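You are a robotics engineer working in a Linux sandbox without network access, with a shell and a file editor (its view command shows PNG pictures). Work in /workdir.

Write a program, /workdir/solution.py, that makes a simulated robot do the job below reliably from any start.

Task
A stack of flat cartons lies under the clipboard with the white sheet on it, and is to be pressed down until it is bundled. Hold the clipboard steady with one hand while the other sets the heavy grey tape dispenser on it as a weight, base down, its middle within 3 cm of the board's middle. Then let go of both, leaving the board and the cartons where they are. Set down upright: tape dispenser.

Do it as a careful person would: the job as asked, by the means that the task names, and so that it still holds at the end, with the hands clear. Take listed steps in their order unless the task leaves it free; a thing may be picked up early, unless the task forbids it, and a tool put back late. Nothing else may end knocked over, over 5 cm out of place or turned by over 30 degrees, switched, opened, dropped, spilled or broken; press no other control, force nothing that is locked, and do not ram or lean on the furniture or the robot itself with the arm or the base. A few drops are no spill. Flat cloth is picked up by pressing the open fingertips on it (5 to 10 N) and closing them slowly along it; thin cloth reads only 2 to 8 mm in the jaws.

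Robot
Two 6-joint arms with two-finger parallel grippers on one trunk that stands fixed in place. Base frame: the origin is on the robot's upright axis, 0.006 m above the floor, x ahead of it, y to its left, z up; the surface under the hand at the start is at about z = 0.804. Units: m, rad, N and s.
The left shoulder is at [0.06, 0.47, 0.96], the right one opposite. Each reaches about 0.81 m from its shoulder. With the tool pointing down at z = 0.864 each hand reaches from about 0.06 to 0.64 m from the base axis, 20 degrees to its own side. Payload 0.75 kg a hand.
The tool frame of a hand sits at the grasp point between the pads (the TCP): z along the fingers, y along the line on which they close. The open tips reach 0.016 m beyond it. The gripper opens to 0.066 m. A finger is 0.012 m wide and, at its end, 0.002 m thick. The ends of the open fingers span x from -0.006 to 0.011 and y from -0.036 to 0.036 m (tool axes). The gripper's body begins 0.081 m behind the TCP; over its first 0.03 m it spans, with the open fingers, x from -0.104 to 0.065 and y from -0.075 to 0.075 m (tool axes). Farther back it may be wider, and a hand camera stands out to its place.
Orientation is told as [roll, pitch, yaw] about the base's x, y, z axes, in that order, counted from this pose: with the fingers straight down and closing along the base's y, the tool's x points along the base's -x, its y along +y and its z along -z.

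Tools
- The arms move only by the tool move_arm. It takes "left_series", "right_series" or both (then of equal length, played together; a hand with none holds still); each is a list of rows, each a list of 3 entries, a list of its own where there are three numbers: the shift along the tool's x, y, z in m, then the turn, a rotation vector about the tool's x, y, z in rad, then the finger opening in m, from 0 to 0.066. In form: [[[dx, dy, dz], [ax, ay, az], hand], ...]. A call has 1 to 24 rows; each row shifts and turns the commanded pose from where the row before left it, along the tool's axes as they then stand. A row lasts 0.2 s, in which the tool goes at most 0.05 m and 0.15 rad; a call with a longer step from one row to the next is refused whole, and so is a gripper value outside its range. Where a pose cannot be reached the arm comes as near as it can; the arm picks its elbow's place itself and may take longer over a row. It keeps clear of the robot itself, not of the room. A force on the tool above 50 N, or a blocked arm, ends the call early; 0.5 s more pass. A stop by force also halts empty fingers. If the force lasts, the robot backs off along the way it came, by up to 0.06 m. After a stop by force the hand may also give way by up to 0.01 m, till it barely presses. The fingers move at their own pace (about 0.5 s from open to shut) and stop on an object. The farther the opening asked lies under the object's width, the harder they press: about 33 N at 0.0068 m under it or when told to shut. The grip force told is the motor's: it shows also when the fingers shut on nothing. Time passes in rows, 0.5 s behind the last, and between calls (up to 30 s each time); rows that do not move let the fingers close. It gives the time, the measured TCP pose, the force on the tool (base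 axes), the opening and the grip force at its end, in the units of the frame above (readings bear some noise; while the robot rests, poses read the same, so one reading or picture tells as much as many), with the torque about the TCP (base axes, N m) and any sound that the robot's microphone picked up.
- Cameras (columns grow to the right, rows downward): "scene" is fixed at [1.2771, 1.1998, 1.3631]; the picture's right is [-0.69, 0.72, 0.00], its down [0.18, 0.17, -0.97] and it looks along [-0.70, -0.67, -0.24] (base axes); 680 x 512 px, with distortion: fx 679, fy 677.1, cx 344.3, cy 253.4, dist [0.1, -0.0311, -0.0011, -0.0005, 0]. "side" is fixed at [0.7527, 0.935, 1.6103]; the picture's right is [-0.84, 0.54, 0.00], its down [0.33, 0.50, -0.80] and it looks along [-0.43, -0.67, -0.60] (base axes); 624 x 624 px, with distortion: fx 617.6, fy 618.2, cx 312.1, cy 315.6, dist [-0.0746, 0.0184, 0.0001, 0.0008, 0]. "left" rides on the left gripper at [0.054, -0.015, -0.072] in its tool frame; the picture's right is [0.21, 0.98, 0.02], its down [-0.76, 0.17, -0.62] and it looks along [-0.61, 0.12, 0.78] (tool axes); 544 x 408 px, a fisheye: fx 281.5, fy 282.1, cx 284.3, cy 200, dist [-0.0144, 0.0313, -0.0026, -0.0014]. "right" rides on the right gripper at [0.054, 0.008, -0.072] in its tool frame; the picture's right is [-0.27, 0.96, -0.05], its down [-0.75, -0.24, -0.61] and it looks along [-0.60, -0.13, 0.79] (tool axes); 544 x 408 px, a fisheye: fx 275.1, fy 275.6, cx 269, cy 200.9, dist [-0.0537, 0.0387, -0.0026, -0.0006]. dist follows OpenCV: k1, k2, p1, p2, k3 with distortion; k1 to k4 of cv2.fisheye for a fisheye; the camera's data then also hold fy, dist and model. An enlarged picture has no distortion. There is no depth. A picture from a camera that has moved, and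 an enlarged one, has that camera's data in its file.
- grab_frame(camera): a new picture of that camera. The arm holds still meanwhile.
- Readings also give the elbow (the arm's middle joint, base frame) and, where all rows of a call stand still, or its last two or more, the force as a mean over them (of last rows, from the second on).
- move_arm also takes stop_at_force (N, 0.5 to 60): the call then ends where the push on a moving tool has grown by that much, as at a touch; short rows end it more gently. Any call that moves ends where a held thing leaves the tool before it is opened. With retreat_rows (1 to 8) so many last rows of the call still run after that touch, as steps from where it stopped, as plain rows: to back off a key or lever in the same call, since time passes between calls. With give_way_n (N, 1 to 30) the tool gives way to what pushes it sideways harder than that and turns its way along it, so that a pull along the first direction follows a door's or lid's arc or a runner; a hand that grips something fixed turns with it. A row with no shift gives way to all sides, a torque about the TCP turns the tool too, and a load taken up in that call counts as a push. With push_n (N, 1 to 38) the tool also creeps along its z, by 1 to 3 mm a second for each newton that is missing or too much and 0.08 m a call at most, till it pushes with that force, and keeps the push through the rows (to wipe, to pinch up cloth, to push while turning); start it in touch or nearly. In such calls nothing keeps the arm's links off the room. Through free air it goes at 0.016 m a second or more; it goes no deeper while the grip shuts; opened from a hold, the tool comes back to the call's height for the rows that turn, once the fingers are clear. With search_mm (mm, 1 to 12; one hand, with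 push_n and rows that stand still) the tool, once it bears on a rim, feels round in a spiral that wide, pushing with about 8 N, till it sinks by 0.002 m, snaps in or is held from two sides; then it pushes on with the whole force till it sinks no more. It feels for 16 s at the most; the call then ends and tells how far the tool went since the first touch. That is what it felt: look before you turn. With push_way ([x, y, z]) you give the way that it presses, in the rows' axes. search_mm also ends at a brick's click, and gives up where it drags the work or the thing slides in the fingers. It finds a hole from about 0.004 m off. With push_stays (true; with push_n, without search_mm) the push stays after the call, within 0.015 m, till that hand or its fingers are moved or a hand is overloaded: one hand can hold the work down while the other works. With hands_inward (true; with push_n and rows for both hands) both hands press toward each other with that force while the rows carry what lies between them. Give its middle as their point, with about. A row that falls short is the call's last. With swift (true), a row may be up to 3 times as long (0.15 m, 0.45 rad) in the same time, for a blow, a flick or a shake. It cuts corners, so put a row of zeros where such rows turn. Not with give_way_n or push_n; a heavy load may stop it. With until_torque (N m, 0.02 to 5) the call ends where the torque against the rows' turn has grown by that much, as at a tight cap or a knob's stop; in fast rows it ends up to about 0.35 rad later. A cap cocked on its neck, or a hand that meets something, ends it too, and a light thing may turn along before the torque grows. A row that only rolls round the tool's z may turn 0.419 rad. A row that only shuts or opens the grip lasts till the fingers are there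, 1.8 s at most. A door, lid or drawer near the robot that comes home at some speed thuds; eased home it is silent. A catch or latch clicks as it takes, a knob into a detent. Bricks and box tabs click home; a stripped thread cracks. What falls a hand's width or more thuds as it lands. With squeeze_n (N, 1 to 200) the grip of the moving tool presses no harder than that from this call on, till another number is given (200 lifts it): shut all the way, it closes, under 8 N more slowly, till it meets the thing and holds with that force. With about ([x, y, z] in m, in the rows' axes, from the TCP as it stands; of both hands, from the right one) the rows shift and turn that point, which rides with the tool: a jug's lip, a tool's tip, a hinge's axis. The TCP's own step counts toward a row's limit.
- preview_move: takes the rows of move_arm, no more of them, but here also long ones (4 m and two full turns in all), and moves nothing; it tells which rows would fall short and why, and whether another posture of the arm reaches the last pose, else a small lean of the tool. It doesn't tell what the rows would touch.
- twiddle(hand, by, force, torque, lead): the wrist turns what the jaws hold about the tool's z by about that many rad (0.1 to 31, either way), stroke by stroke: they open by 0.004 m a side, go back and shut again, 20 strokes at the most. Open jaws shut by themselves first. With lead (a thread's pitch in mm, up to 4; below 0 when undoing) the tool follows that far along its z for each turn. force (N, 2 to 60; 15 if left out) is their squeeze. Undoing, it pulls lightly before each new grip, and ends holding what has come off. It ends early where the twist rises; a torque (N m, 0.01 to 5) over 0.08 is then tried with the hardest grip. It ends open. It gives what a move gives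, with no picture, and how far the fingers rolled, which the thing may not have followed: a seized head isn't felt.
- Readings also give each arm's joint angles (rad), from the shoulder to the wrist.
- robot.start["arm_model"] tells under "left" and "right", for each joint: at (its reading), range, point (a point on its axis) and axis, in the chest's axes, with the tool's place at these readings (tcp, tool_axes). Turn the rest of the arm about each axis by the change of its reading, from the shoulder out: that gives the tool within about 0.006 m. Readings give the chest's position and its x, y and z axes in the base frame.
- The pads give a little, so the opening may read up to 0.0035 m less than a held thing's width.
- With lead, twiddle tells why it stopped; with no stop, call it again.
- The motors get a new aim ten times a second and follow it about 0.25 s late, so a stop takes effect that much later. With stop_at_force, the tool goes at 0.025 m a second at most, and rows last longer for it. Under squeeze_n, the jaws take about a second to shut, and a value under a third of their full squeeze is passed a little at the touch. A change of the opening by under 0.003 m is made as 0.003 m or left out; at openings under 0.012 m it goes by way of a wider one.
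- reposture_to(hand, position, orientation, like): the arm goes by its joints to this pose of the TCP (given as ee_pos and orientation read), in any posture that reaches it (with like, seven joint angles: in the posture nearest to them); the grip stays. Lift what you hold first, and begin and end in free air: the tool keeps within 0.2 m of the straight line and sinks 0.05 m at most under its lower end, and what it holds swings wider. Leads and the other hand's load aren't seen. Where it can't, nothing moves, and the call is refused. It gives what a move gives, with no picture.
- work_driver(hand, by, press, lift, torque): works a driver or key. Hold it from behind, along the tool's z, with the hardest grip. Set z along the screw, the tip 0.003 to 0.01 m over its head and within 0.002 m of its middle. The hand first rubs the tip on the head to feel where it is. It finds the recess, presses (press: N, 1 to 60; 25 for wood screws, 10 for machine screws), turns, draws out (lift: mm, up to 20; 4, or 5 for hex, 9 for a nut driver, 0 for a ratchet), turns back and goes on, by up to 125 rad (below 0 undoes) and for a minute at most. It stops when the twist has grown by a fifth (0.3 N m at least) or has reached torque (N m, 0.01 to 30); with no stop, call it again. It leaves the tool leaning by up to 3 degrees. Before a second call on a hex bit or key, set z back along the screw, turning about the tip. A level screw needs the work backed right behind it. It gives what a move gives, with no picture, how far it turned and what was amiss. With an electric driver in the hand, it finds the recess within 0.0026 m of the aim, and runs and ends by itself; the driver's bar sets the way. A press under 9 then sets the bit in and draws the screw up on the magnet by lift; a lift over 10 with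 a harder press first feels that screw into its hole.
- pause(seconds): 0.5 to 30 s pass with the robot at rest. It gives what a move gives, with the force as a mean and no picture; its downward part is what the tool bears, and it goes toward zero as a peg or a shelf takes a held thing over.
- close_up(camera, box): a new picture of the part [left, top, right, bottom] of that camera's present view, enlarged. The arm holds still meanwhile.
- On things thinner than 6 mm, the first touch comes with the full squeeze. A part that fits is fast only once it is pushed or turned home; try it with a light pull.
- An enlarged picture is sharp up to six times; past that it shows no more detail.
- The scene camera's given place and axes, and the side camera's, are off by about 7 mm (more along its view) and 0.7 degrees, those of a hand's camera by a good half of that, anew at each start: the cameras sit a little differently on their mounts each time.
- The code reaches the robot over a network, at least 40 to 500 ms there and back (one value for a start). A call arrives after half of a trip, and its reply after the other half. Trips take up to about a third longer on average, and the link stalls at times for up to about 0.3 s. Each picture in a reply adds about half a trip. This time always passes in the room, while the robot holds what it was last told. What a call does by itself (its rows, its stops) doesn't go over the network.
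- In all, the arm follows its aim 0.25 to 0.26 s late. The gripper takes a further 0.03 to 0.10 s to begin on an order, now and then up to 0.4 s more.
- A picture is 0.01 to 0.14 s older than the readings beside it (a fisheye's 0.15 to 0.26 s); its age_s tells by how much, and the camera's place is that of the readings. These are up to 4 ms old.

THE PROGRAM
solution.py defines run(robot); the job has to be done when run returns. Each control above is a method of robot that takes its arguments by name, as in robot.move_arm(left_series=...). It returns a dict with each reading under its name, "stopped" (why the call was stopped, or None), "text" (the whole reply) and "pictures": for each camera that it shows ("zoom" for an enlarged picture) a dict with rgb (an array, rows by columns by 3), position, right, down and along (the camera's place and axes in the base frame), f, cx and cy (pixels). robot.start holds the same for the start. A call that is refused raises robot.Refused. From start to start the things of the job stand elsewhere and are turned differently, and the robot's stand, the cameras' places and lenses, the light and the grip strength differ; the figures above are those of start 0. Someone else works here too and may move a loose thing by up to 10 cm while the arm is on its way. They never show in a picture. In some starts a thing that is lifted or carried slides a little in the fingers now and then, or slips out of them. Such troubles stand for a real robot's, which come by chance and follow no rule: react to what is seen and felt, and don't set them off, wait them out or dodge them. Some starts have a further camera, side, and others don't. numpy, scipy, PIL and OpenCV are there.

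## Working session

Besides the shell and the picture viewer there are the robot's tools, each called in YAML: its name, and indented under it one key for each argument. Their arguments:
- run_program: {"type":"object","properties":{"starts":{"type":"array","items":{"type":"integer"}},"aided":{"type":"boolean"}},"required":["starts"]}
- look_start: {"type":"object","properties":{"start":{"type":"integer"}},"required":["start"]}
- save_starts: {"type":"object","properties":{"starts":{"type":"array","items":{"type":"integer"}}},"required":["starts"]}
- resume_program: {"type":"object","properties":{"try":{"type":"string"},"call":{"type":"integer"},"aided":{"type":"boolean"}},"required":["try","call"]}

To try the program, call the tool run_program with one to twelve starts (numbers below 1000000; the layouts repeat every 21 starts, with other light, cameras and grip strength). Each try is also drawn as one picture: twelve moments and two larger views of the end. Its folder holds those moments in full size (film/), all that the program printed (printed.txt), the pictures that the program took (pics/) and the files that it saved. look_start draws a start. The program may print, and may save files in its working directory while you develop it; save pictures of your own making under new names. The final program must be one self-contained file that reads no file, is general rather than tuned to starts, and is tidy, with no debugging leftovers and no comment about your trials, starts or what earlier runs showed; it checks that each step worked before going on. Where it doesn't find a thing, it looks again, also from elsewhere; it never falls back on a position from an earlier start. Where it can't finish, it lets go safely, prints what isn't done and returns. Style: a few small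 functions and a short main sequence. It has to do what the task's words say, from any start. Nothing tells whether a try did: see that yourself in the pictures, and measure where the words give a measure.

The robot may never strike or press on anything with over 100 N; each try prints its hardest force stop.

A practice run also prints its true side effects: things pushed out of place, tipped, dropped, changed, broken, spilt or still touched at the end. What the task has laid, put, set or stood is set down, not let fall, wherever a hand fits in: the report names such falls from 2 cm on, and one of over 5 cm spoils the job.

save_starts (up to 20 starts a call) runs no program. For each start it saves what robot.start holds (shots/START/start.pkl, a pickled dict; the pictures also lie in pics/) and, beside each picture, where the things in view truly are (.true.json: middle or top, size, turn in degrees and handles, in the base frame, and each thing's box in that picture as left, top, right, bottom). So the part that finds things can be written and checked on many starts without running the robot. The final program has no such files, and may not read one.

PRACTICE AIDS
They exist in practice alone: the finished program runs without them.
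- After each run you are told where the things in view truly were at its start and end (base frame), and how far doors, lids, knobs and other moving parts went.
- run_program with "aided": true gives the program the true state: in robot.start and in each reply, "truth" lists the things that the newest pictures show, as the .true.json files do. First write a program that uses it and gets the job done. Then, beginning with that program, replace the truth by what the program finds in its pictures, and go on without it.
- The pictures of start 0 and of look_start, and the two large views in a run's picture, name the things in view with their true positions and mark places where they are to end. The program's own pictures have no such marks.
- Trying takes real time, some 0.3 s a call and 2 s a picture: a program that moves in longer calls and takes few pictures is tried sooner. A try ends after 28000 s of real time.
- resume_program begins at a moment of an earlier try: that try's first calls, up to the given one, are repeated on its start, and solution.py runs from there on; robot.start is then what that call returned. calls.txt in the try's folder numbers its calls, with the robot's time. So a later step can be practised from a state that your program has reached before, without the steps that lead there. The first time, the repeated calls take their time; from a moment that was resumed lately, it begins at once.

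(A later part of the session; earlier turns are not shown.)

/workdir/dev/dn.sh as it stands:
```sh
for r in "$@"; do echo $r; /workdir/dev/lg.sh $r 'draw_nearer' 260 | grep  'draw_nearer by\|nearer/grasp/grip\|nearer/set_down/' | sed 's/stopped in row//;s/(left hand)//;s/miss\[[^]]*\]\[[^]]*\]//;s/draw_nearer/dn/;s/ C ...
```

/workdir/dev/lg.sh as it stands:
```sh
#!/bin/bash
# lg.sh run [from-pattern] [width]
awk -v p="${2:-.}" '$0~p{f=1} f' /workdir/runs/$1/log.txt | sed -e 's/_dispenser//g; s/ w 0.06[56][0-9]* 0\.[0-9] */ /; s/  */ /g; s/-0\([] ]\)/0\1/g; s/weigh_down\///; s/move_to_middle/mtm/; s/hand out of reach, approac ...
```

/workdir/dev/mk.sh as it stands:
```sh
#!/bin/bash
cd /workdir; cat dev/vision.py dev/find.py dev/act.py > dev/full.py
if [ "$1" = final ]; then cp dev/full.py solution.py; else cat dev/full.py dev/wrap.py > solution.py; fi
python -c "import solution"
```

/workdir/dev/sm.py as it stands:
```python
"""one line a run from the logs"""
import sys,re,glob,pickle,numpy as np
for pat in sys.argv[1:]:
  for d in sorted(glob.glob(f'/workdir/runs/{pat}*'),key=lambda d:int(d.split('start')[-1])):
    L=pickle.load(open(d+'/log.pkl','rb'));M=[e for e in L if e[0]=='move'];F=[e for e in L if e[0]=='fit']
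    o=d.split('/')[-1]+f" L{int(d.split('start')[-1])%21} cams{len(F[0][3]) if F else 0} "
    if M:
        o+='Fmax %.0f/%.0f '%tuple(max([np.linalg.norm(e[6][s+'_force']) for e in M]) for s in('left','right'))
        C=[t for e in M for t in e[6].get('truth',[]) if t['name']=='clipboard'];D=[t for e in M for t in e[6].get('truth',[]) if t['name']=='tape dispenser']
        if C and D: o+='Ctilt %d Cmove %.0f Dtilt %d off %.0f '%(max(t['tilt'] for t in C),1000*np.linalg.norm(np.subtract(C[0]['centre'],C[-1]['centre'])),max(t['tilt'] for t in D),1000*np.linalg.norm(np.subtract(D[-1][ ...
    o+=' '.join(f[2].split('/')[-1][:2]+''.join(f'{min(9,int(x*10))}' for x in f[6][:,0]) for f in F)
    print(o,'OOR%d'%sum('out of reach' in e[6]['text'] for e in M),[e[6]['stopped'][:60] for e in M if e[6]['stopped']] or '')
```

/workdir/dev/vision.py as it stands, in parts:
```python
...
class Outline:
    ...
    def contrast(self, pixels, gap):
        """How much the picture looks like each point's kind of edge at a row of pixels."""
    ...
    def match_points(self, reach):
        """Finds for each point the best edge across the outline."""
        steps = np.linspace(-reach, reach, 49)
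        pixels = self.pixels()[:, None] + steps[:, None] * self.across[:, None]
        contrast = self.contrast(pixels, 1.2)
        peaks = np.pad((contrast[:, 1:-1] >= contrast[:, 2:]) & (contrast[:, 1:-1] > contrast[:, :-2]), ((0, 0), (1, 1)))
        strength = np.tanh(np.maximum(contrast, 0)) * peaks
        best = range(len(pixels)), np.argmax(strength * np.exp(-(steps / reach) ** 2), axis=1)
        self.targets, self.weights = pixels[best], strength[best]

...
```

```bash
cd /workdir && python dev/sm.py 026; dev/dn.sh 026_start15 026_start16 026_start19 | cut -c1-200; dev/lg.sh 026_start15 'locate' 230 | sed 's/ C\[.*//' | cut -c1-230 | head -75
```

```text
026_start15 L15 cams4 Fmax 35/19 Ctilt 0 Cmove 0 Dtilt 9 off 1 su9999 pi999 pi9 lo8 gr9 gr8 lo8 gr9 gr8 lo8 gr8 gr8 lo88 lo88 lo7 7 OOR0 
026_start16 L16 cams4 Fmax 38/19 Ctilt 0 Cmove 1 Dtilt 9 off 3 su0999 pi999 pi9 lo8 gr9 gr9 lo8 gr8 gr8 lo88 lo88 lo7 7 OOR0 
026_start19 L19 cams4 Fmax 39/18 Ctilt 1 Cmove 0 Dtilt 4 off 2 su7999 pi999 pi9 lo8 gr9 gr9 lo8 gr8 gr8 lo78 lo88 lo8 8 OOR0 
026_start15
51 137s l dn/grasp/grip by [0 0 0] at [563.5 225.0 774.2] lag [-1 1 3] F [-10 5 6] w 0.0164 32.7 T[556 147 754] y-109.0 t1
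52 140s l dn by [0 0 40] at [552.9 229.1 779.5]  lag [-11 5 -32] F [-2 1 -16] w 0.0158 33.1 T[543 153 756] y-112.0 t4
54 149s l dn by [-38 6 -5] at [519.0 234.3 779.6]  lag [-8 4 -26] F [12 -6 -16] w 0.0157 33.2 T[531 154 760] y-95.0 t1
61 158s l n/dn/set_down/loosen/grip by [0 0 0] at [527.9 226.4 769.2] lag [1 -3 5] F [-2 1 7] w 0.0297 0.1 
026_start16
31 83s l dn/grasp/grip by [0 0 0] at [644.9 262.0 848.0] lag [-3 6 -7] F [-29 13 1] w 0.0184 33.2 T[665 178 826] y-92.0 t1
32 86s l dn by [0 0 40] at [643.6 263.3 864.8]  lag [-4 7 -30] F [-18 8 -9] w 0.0176 32.8 T[657 180 835] y-97.0 t9
35 102s l dn by [-122 25 -17] at [522.3 282.6 854.8]  lag [-4 1 -23] F [2 -2 -10] w 0.0169 33.3 T[581 222 829] y-55.0 t5
40 109s l n/dn/set_down/loosen/grip by [0 0 0] at [525.9 282.0 848.5] lag [0 0 -1] F [2 -3 6] w 0.0306 0.0 T[586 222 825] y-56.0 t0
026_start19
31 79s l dn/grasp/grip by [0 0 0] at [605.7 202.2 771.7] lag [-3 -2 1] F [-18 8 6] w 0.0163 33.2 T[599 140 754] y-109.0 t0
32 82s l dn by [0 0 40] at [596.5 206.3 775.1]  lag [-12 2 -36] F [4 -2 -15] w 0.0161 32.7 T[588 145 756] y-110.0 t4
35 97s l dn by [-89 23 -3] at [513.0 228.7 781.7]  lag [-7 1 -26] F [18 -12 -16] w 0.0156 33.2 T[543 173 758] y-73.0 t4
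41 104s l n/dn/set_down/loosen/grip by [0 0 0] at [514.1 225.3 775.1] lag [0 -2 2] F [-7 5 6] w 0.0295 0.1 T[545 169 754] y-73.0 t0
15 51s l locate by [209 129 -162] at [550.2 215.1 880.6] miss[-1.8 -2.2 3.4][8.4 -2.6 -0.3] lag [-2 -2 3] F [-27 11 -3] 
 FIT 16 locate [0.85 0.97] views [-1.3 0.8 -3.0][1.6 1.6 -1.4] things [550.3 153.5 717.2]y-105.8 t0.0 s0.973 [522.4 -112.6 810.6]y-95.9 t0.0 s0.973 
19 69s l draw_nearer/grasp by [-18 12 -30] at [530.6 230.0 832.0] miss[-0.3 2.0 -15.4][-0.6 -5.1 -1.5] lag [-2 0 -12] F [13 -6 -6] 
20 71s l draw_nearer/grasp by [0 -2 15] at [528.6 228.1 846.6] miss[-2.3 0.1 -0.8][0.3 -0.0 0.3] lag [-4 0 -13] F [-6 2 -7] 
 FIT 21 draw_nearer/grasp [0.92] views [-0.5 -0.6 2.7][0.6 -0.6 -0.3] things [555.6 160.1 717.2]y-103.9 t0.0 s0.973 
22 74s l draw_nearer/grasp by [16 3 -32] at [544.2 228.8 832.5] miss[-0.3 -1.5 15.0][-0.4 -1.2 -0.3] lag [-5 -2 2] F [-16 7 4] 
23 76s l draw_nearer/grasp by [0 1 -15] at [546.7 228.9 818.9] miss[2.2 -1.4 1.4][-0.1 -0.4 0.2] lag [-3 -3 4] F [-17 8 2] 
 FIT 24 draw_nearer/grasp [0.86] views [-0.0 0.0 -0.4][-0.1 0.3 -0.0] things [555.7 159.9 717.2]y-103.8 t0.0 s0.973 
25 79s l draw_nearer/grasp by [-1 0 -6] at [547.5 229.0 813.9] miss[1.3 -0.3 1.4][-0.4 -0.0 0.1] lag [-1 -3 5] F [-4 1 5] w 0.045 0.0 
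26 80s l draw_nearer/grasp by [0 0 -6] at [546.7 231.5 805.9] miss[-1.2 2.9 -1.6][0.7 0.2 0.2] lag [-2 0 3] F [-14 6 5] w 0.045 0.0 
27 82s l draw_nearer/grasp by [3 -4 -3] at [549.5 227.2 801.1] miss[-0.1 -0.6 -1.4][-0.2 0.3 0.3] lag [-3 -1 2] F [-15 7 4] w 0.045 0.1 
28 83s l draw_nearer/grasp by [2 0 -5] at [551.7 226.7 796.6] miss[0.0 -0.2 0.1][-0.2 0.0 0.1] lag [-3 -1 2] F [-16 8 5] w 0.045 0.0 
29 85s l draw_nearer/grasp by [4 -2 -12] at [555.2 225.0 785.1] miss[-0.6 -0.1 0.6][-0.1 0.0 0.0] lag [-3 -1 3] F [-16 7 5] w 0.045 0.1 
30 86s l draw_nearer/grasp by [5 -2 -13] at [564.5 222.2 785.9] miss[4.6 -1.1 13.4][-0.1 -1.2 -0.8] lag [1 -2 16] F [-22 13 18] w 0.0446 0.0 T[555 148 756] y-106.0 t6
31 90s l let_go by [0 0 100] at [557.2 225.0 849.1] miss[-7.3 2.8 -36.8][1.6 2.7 0.3] lag [-6 0 -21] F [-3 1 -9] w 0.045 0.0 T[553 149 753] y-107.0 t0
32 92s l let_go by [7 -3 37] at [565.2 222.3 885.5] miss[0.7 0.1 -0.4][-0.2 0.4 0.0] lag [-5 0 -21] F [2 -1 -7] w 0.045 0.2 
33 94s l let_go/grip by [0 0 0] at [565.2 222.1 885.7] lag [-5 0 -21] F [1 -2 -7] 
35 101s l locate by [-3 -1 -8] at [567.1 221.3 899.8] miss[4.9 0.2 22.5][3.8 0.8 1.4] lag [0 0 2] F [-32 12 -5] 
36 102s l locate by [-5 0 -23] at [560.6 218.8 861.1] miss[-1.6 -2.3 -16.2][1.3 1.8 -0.6] lag [-2 -2 -15] F [27 -11 0] 
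 FIT 37 locate [0.85 0.94] views [-1.3 1.9 -5.4][-0.7 0.1 -0.0] things [551.6 154.3 717.2]y-106.9 t0.0 s0.973 [522.4 -112.6 810.6]y-95.9 t0.0 s0.973 
40 120s l draw_nearer/grasp by [-26 8 -8] at [534.5 231.6 848.4] miss[0.8 2.4 1.0][0.9 -5.7 -0.7] lag [-1 1 -14] F [13 -7 -6] 
 FIT 41 draw_nearer/grasp [0.92] views [-0.4 -0.7 6.5][0.6 -0.4 -0.3] things [555.6 162.1 717.2]y-105.0 t0.0 s0.973 
42 123s l draw_nearer/grasp by [12 2 -37] at [543.8 229.7 832.7] miss[-2.2 -2.8 15.3][-0.3 -1.8 0.3] lag [-3 -2 2] F [-18 6 2] 
43 125s l draw_nearer/grasp by [2 3 -15] at [546.5 231.6 817.4] miss[0.5 -0.9 -0.0][-0.0 0.1 0.4] lag [-3 -3 2] F [-18 7 3] 
 FIT 44 draw_nearer/grasp [0.86] views [0.0 0.1 -1.4][-0.1 0.3 0.0] things [555.1 160.7 717.2]y-105.0 t0.0 s0.973 
45 128s l draw_nearer/grasp by [1 -1 -4] at [546.1 231.5 812.6] miss[-1.0 1.2 0.2][0.2 0.6 -0.0] lag [-4 -2 2] F [-17 7 3] w 0.045 0.0 
46 129s l draw_nearer/grasp by [3 -2 -5] at [549.9 230.7 807.0] miss[1.1 1.2 -0.4][0.3 0.2 -0.2] lag [-2 -1 1] F [-15 8 4] w 0.045 0.1 
47 131s l draw_nearer/grasp by [1 -2 -5] at [552.3 228.0 805.1] miss[1.8 -0.7 2.7][-0.4 -0.5 -0.2] lag [-1 -1 4] F [-5 3 4] w 0.045 0.1 
48 132s l draw_nearer/grasp by [0 0 -9] at [550.5 228.7 794.5] miss[-2.0 0.9 -1.9][0.2 0.1 0.0] lag [-3 0 2] F [-16 7 4] w 0.045 0.1 
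49 134s l draw_nearer/grasp by [6 -3 -10] at [555.7 226.1 783.7] miss[-0.9 0.2 -0.7][0.3 0.3 0.1] lag [-3 0 1] F [-15 8 5] w 0.045 0.1 
50 136s l draw_nearer/grasp by [5 -2 -11] at [561.1 222.4 775.7] miss[0.4 -1.6 3.3][-0.2 -0.2 -0.4] lag [-3 -2 4] F [-20 9 9] w 0.0452 0.2 T[554 149 754] y-107.0 t2
51 137s l draw_nearer/grasp/grip by [0 0 0] at [563.5 225.0 774.2] lag [-1 1 3] F [-10 5 6] w 0.0164 32.7 T[556 147 754] y-109.0 t1
52 140s l draw_nearer by [0 0 40] at [552.9 229.1 779.5] miss[-10.6 4.1 -34.7][2.1 3.0 -0.2] lag [-11 5 -32] F [-2 1 -16] w 0.0158 33.1 T[543 153 756] y-112.0 t4
54 149s l draw_nearer by [-38 6 -5] at [519.0 234.3 779.6] miss[3.7 -0.4 5.4][0.5 -2.5 -1.1] lag [-8 4 -26] F [12 -6 -16] w 0.0157 33.2 T[531 154 760] y-95.0 t1
55 150s l draw_nearer/set_down by [0 0 -7] at [521.0 233.1 780.5] lag [-6 3 -18] F [14 -7 -9] w 0.0157 33.1 T[533 153 762] y-95.0 t1
56 151s l draw_nearer/set_down by [0 0 -7] at [522.7 231.4 781.1] lag [-4 2 -11] F [6 -3 -5] w 0.0157 33.5 T[535 150 763] y-95.0 t1
57 153s l draw_nearer/set_down by [0 0 -7] at [525.4 229.9 782.3] lag [-1 0 -3] F [3 0 1] w 0.0157 33.7 T[536 148 764] y-96.0 t3
58 154s l draw_nearer/set_down by [0 0 -7] at [525.0 229.5 775.8] lag [-2 0 -2] F [2 -1 1] w 0.0157 33.3 T[536 148 757] y-96.0 t3
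59 155s l draw_nearer/set_down by [0 0 -7] at [525.9 228.6 772.6] lag [-1 -1 2] F [-5 4 6] w 0.0158 32.8 T[537 147 754] y-95.0 t2
60 157s l draw_nearer/set_down by [0 0 -7] at [526.9 227.7 770.7] lag [0 -2 7] F [-8 4 12] w 0.0158 32.9 T[538 145 753] y-95.0 t0
61 158s l n/draw_nearer/set_down/loosen/grip by [0 0 0] at [527.9 226.4 769.2] lag [1 -3 5] F [-2 1 7] w 0.0297 0.1 
62 162s l let_go by [0 0 100] at [520.3 231.4 845.4] miss[-7.6 5.0 -23.8][1.2 1.8 0.4] lag [-6 2 -19] F [-3 1 -10] w 0.0299 0.2 
63 164s l let_go by [8 -5 24] at [529.3 226.1 868.8] miss[1.4 -0.3 -0.4][0.1 0.4 -0.4] lag [-5 1 -19] F [-2 2 -11] w 0.0299 0.0 
64 165s l let_go/grip by [0 0 0] at [529.7 225.8 869.5] lag [-4 1 -18] F [-2 2 -10] 
66 172s l locate by [12 -5 8] at [544.5 218.9 896.2] miss[2.4 -1.8 19.0][5.0 0.1 1.9] lag [-2 -1 1] F [-24 11 -3] 
 FIT 67 locate [0.89 0.97] views [0.2 -0.5 -2.4][-0.3 -0.0 0.4] things [536.4 149.8 717.2]y-95.4 t0.0 s0.973 [522.4 -112.6 810.6]y-95.9 t0.0 s0.973 
69 184s l mtm/grasp by [-7 -54 -71] at [538.0 163.4 823.3] miss[0.2 -1.3 0.1][2.0 4.0 -5.4] lag [-2 -2 1] F [-22 4 6] 
 FIT 70 mtm/grasp [0.84] views [-1.3 -0.4 -13.0][-0.6 -1.2 -0.1] things [550.9 154.3 717.2]y-95.2 t0.0 s0.973 
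71 189s l mtm/grasp by [16 6 -17] at [555.0 167.6 799.0] miss[2.8 -1.6 5.8][-1.4 -0.7 -0.8] lag [1 -4 7] F [7 0 3] 
 FIT 72 mtm/grasp [0.83] views [-0.0 -0.2 0.3][0.2 0.1 0.0] things [551.4 156.2 717.2]y-95.3 t0.0 s0.973 
73 193s l mtm/grasp by [-2 4 -11] at [553.3 170.3 788.5] miss[0.6 -0.9 0.3][-0.3 -0.4 0.2] lag [2 -5 7] F [2 -1 4] 
74 194s l mtm/grasp by [-1 1 -5] at [551.4 172.1 780.4] miss[-1.3 0.9 -2.8][0.4 0.2 0.3] lag [0 -4 4] F [-9 2 5] 
75 195s l mtm/grasp by [1 -1 -2] at [551.0 172.4 775.6] miss[-1.7 1.2 -2.6][0.6 0.6 0.4] lag [-2 -3 1] F [-20 5 7] 
76 197s l mtm/grasp by [2 -1 -3] at [552.7 170.9 772.4] miss[-0.0 -0.3 0.2][0.1 0.1 -0.2] lag [-2 -3 2] F [-20 4 7] 
77 198s l mtm/grasp by [0 0 -12] at [552.5 170.0 762.3] miss[-0.2 -1.2 2.1][-0.4 -0.1 -0.3] lag [-2 -4 4] F [-11 2 7] 
78 200s l mtm/grasp by [0 1 -14] at [551.6 171.9 747.3] miss[-1.1 0.7 -0.9][-0.1 -0.1 -0.0] lag [-3 -3 3] F [-19 4 9] 
79 202s l igh_down/mtm/grasp/grip by [0 0 0] at [552.4 172.3 747.6] lag [-2 -3 3] F [-22 4 9] w 0.0558 32.6 T[537 146 753] y-95.0 t0
80 204s l igh_down/mtm/lift/carry by [-9 3 3] at [547.4 175.9 745.9] miss[3.9 0.5 -4.7][-1.0 -0.6 0.4] lag [2 -3 -2] F [22 -5 -6] w 0.0558 33.2 T[532 148 753] y-91.0 t0
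81 206s l igh_down/mtm/lift/carry by [-4 0 5] at [542.9 177.2 745.8] miss[-0.6 1.8 -4.8][0.2 -0.3 0.1] lag [1 -1 -7] F [20 -5 -10] w 0.0558 33.0 T[528 150 753] y-91.0 t0
83 214s l igh_down/mtm/lift/carry by [1 -2 130] at [537.0 178.2 849.7] miss[-6.5 2.8 -26.3][2.3 2.8 0.4] lag [-5 2 -33] F [7 -2 -16] w 0.0558 32.8 T[525 152 855] y-90.0 t3
84 217s l igh_down/mtm/lift/carry by [6 -3 26] at [541.3 174.7 872.2] miss[-2.2 -0.7 -3.8][-0.0 1.0 -0.9] lag [-7 1 -37] F [-3 -1 -15] w 0.0558 33.2 T[530 148 877] y-91.0 t1
 FIT 86 n/mtm/lift/look_at_load [0.83 0.89 0.95 1.00] views [3.5 1.6 1.5][0.1 0.1 -0.2] [-1.5 -1.9 0.7][0.2 -0.1 0.1] things [524.6 149.1 839.7]y-90.2 t1.8 s0.973 [522.4 -112.6 810.6]y-95.9 t0.0 s0.973 
88 231s l mtm/carry by [-21 -258 7] at [525.4 -80.0 900.0] miss[5.6 3.1 20.9][0.2 -6.6 0.1] lag [-2 4 -16] F [-12 22 -1] w 0.0558 33.5 T[524 -111 921] y-51.0 t9
 FIT 90 h_down/mtm/look_at_load [0.85 0.80 0.95 0.97] views [-4.4 -1.9 -0.9][-0.1 -0.2 0.2] [-0.5 2.0 -0.5][-0.2 -0.0 0.0] things [524.3 -110.5 885.3]y-50.7 t8.4 s0.973 [522.4 -112.6 810.6]y-95.9 t0.0 s0.973 
91 240s l mtm/set_down by [1 -2 -7] at [523.2 -84.4 893.1] lag [-5 2 -16] F [-24 26 -5] w 0.0558 32.9 T[525 -112 911] y-51.0 t2
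92 241s l mtm/set_down by [3 2 -7] at [526.7 -84.4 894.2] lag [-4 0 -7] F [5 -6 1] w 0.0558 32.7 T[528 -112 912] y-52.0 t1
93 242s l mtm/set_down by [0 2 -7] at [526.6 -81.6 886.8] lag [-4 0 -8] F [4 -6 1] w 0.0558 33.5 T[528 -110 904] y-52.0 t1
94 244s l mtm/set_down by [0 -1 -7] at [528.1 -80.1 879.4] lag [-2 2 -8] F [3 -2 0] w 0.0558 33.0 T[529 -108 897] y-52.0 t1
95 245s l mtm/set_down by [-2 -2 -7] at [525.6 -81.0 868.7] lag [-3 4 -12] F [-7 6 1] w 0.0558 32.8 T[526 -109 886] y-52.0 t2
96 247s l mtm/set_down by [1 -1 -7] at [527.2 -82.9 865.8] lag [-2 3 -8] F [4 -4 1] w 0.0558 32.9 T[528 -111 883] y-52.0 t1
97 248s l mtm/set_down by [-1 1 -7] at [526.5 -83.4 858.9] lag [-2 2 -8] F [2 0 0] w 0.0558 33.0 T[527 -112 876] y-53.0 t1
98 249s l mtm/set_down by [0 1 -7] at [525.1 -82.1 851.0] lag [-3 2 -9] F [6 -5 0] w 0.0558 33.0 T[525 -110 868] y-53.0 t1
99 251s l mtm/set_down by [1 0 -7] at [524.0 -81.7 840.6] lag [-5 2 -12] F [-10 8 1] w 0.0558 33.4 T[524 -110 857] y-53.0 t2
100 252s l mtm/set_down by [2 0 -7] at [526.1 -83.0 833.8] lag [-5 1 -12] F [-8 6 1] w 0.0558 32.4 T[525 -112 851] y-53.0 t1
101 253s l mtm/set_down by [0 0 -7] at [525.9 -83.1 827.5] lag [-5 1 -11] F [-8 6 0] w 0.0558 33.2 T[525 -112 845] y-53.0 t1
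```

```bash
cd /workdir && dev/mk.sh final && awk 'length>120{print FILENAME": "FNR": "length}' solution.py; python -m pyflakes solution.py 2>&1 | head; wc -l solution.py; python - <<'E'
import re,collections,ast
s=open('/workdir/solution.py').read()
t=ast.parse(s)
names=collections.Counter(re.findall(r'[A-Za-z_][A-Za-z_0-9]*',s))
defs=[n.name for n in ast.walk(t) if isinstance(n,(ast.FunctionDef,ast.ClassDef))]+[x.id for n in t.body if isinstance(n,ast.Assign) for tg in n.targets for x in ast.walk(tg) if isinstance(x,ast.Name)]
print([d for d in defs if names[d]<2])
E
grep -n '#' solution.py | grep -v -- '-----'
```

```text
solution.py: 262: 121
python3.13: No module named pyflakes
851 solution.py
['run']
16:DOWN = np.diag([-1.0, 1.0, -1.0])  # tool axes with the fingers straight down
74:STACK, TAPE_HEIGHT = 0.096, 0.060  # of the sheet above the desk, and of the tape above the base
75:STANDING = [0.02, 0.02, 0, 0, 0, 0.2, 0]  # the spread of a thing that rests on a known level
390:PALM, WRIST = (0, 0, -0.1), (0, 0, -0.2)  # in the tool frame
391:REACH, EASY_REACH = 0.587, 0.565  # from a shoulder to its wrist
392:LEVERS = (0.53, 0.505, 0.48)  # level distances from a shoulder to its palm at which to try lifting
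393:FOREARM, LOWEST_ELBOW = 0.3, (0.3, 0.056)  # out and up from the shoulder, at that joint's end stop
394:WRIST_DOWN, WRIST_UP = (0, 1.5, 0), (-0.4, -1.1, 1.7)  # the last three joint angles, roughly
395:LOOKOUTS = np.radians((-50, -20, 45))  # bearings from a shoulder, outward
396:LIGHT_TOUCH, FIRM_TOUCH = 3, 12  # newtons
397:BRISK, GENTLE, CREEP = 0.03, 0.012, 0.006  # metres a row
431:        self.load = None  # the dispenser's pose in the tool frame
432:        self.support = None  # the tool's pose when the dispenser last stood on something
478:        if norm(between(self.command, self.reading)[3:]) > 0.25:  # more than sag: the command was not followed
616:# Tilt in degrees and mm behind the middle. Held farther back, it pivots and can only be shifted.
661:    if abs(hand.joints[4]) > np.pi / 2:  # a straight move could wind the wrist on to its end stop
```

```bash
cd /workdir && python - <<'E'
p='dev/vision.py'; s=open(p).read()
old="""        peaks = np.pad((contrast[:, 1:-1] >= contrast[:, 2:]) & (contrast[:, 1:-1] > contrast[:, :-2]), ((0, 0), (1, 1)))
"""
new="""        rising = np.diff(contrast) > 0
        peaks = np.pad(rising[:, :-1] & ~rising[:, 1:], ((0, 0), (1, 1)))
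"""
assert old in s
s=s.replace(old,new).rstrip('\n')+'\n'
open(p,'w').write(s)
E
dev/mk.sh final && awk 'length>120{print FILENAME": "FNR": "length}' solution.py; python - <<'E'
import re
s=open('/workdir/solution.py').read()
print([s[:m.start()].count('\n')+1 for m in re.finditer(r'\n\n\n\n',s)])
E
sed -n 316,330p solution.py; cp solution.py dev/final_v1.py
```

```text
[]
        strain = sum(np.sum((guess.change / (guess.spread + 1e-12)) ** 2) for guess in guesses)
        results.append((shares.sum() - 0.004 * strain, shares, [guess.change for guess in guesses]))
    _, shares, changes = max(results, key=lambda result: result[0])
    for guess, change in zip(guesses, changes):
        guess.change = change
    return shares


# ---------------------------------------------------------------- finding things

def patches(views, tone, size, heights, cell):
    """Yields frames in which a level rectangle of that size stands out by a tone, the best first."""
    grid = np.mgrid[-0.3:1.0:cell, -1.3:1.3:cell, 0:1].T[0]
    span = np.arange(-round(0.8 * size[0] / cell), round(0.8 * size[0] / cell) + 1) * cell
    best, where = np.zeros(grid.shape[:2]), np.zeros((*grid.shape[:2], 2))
```

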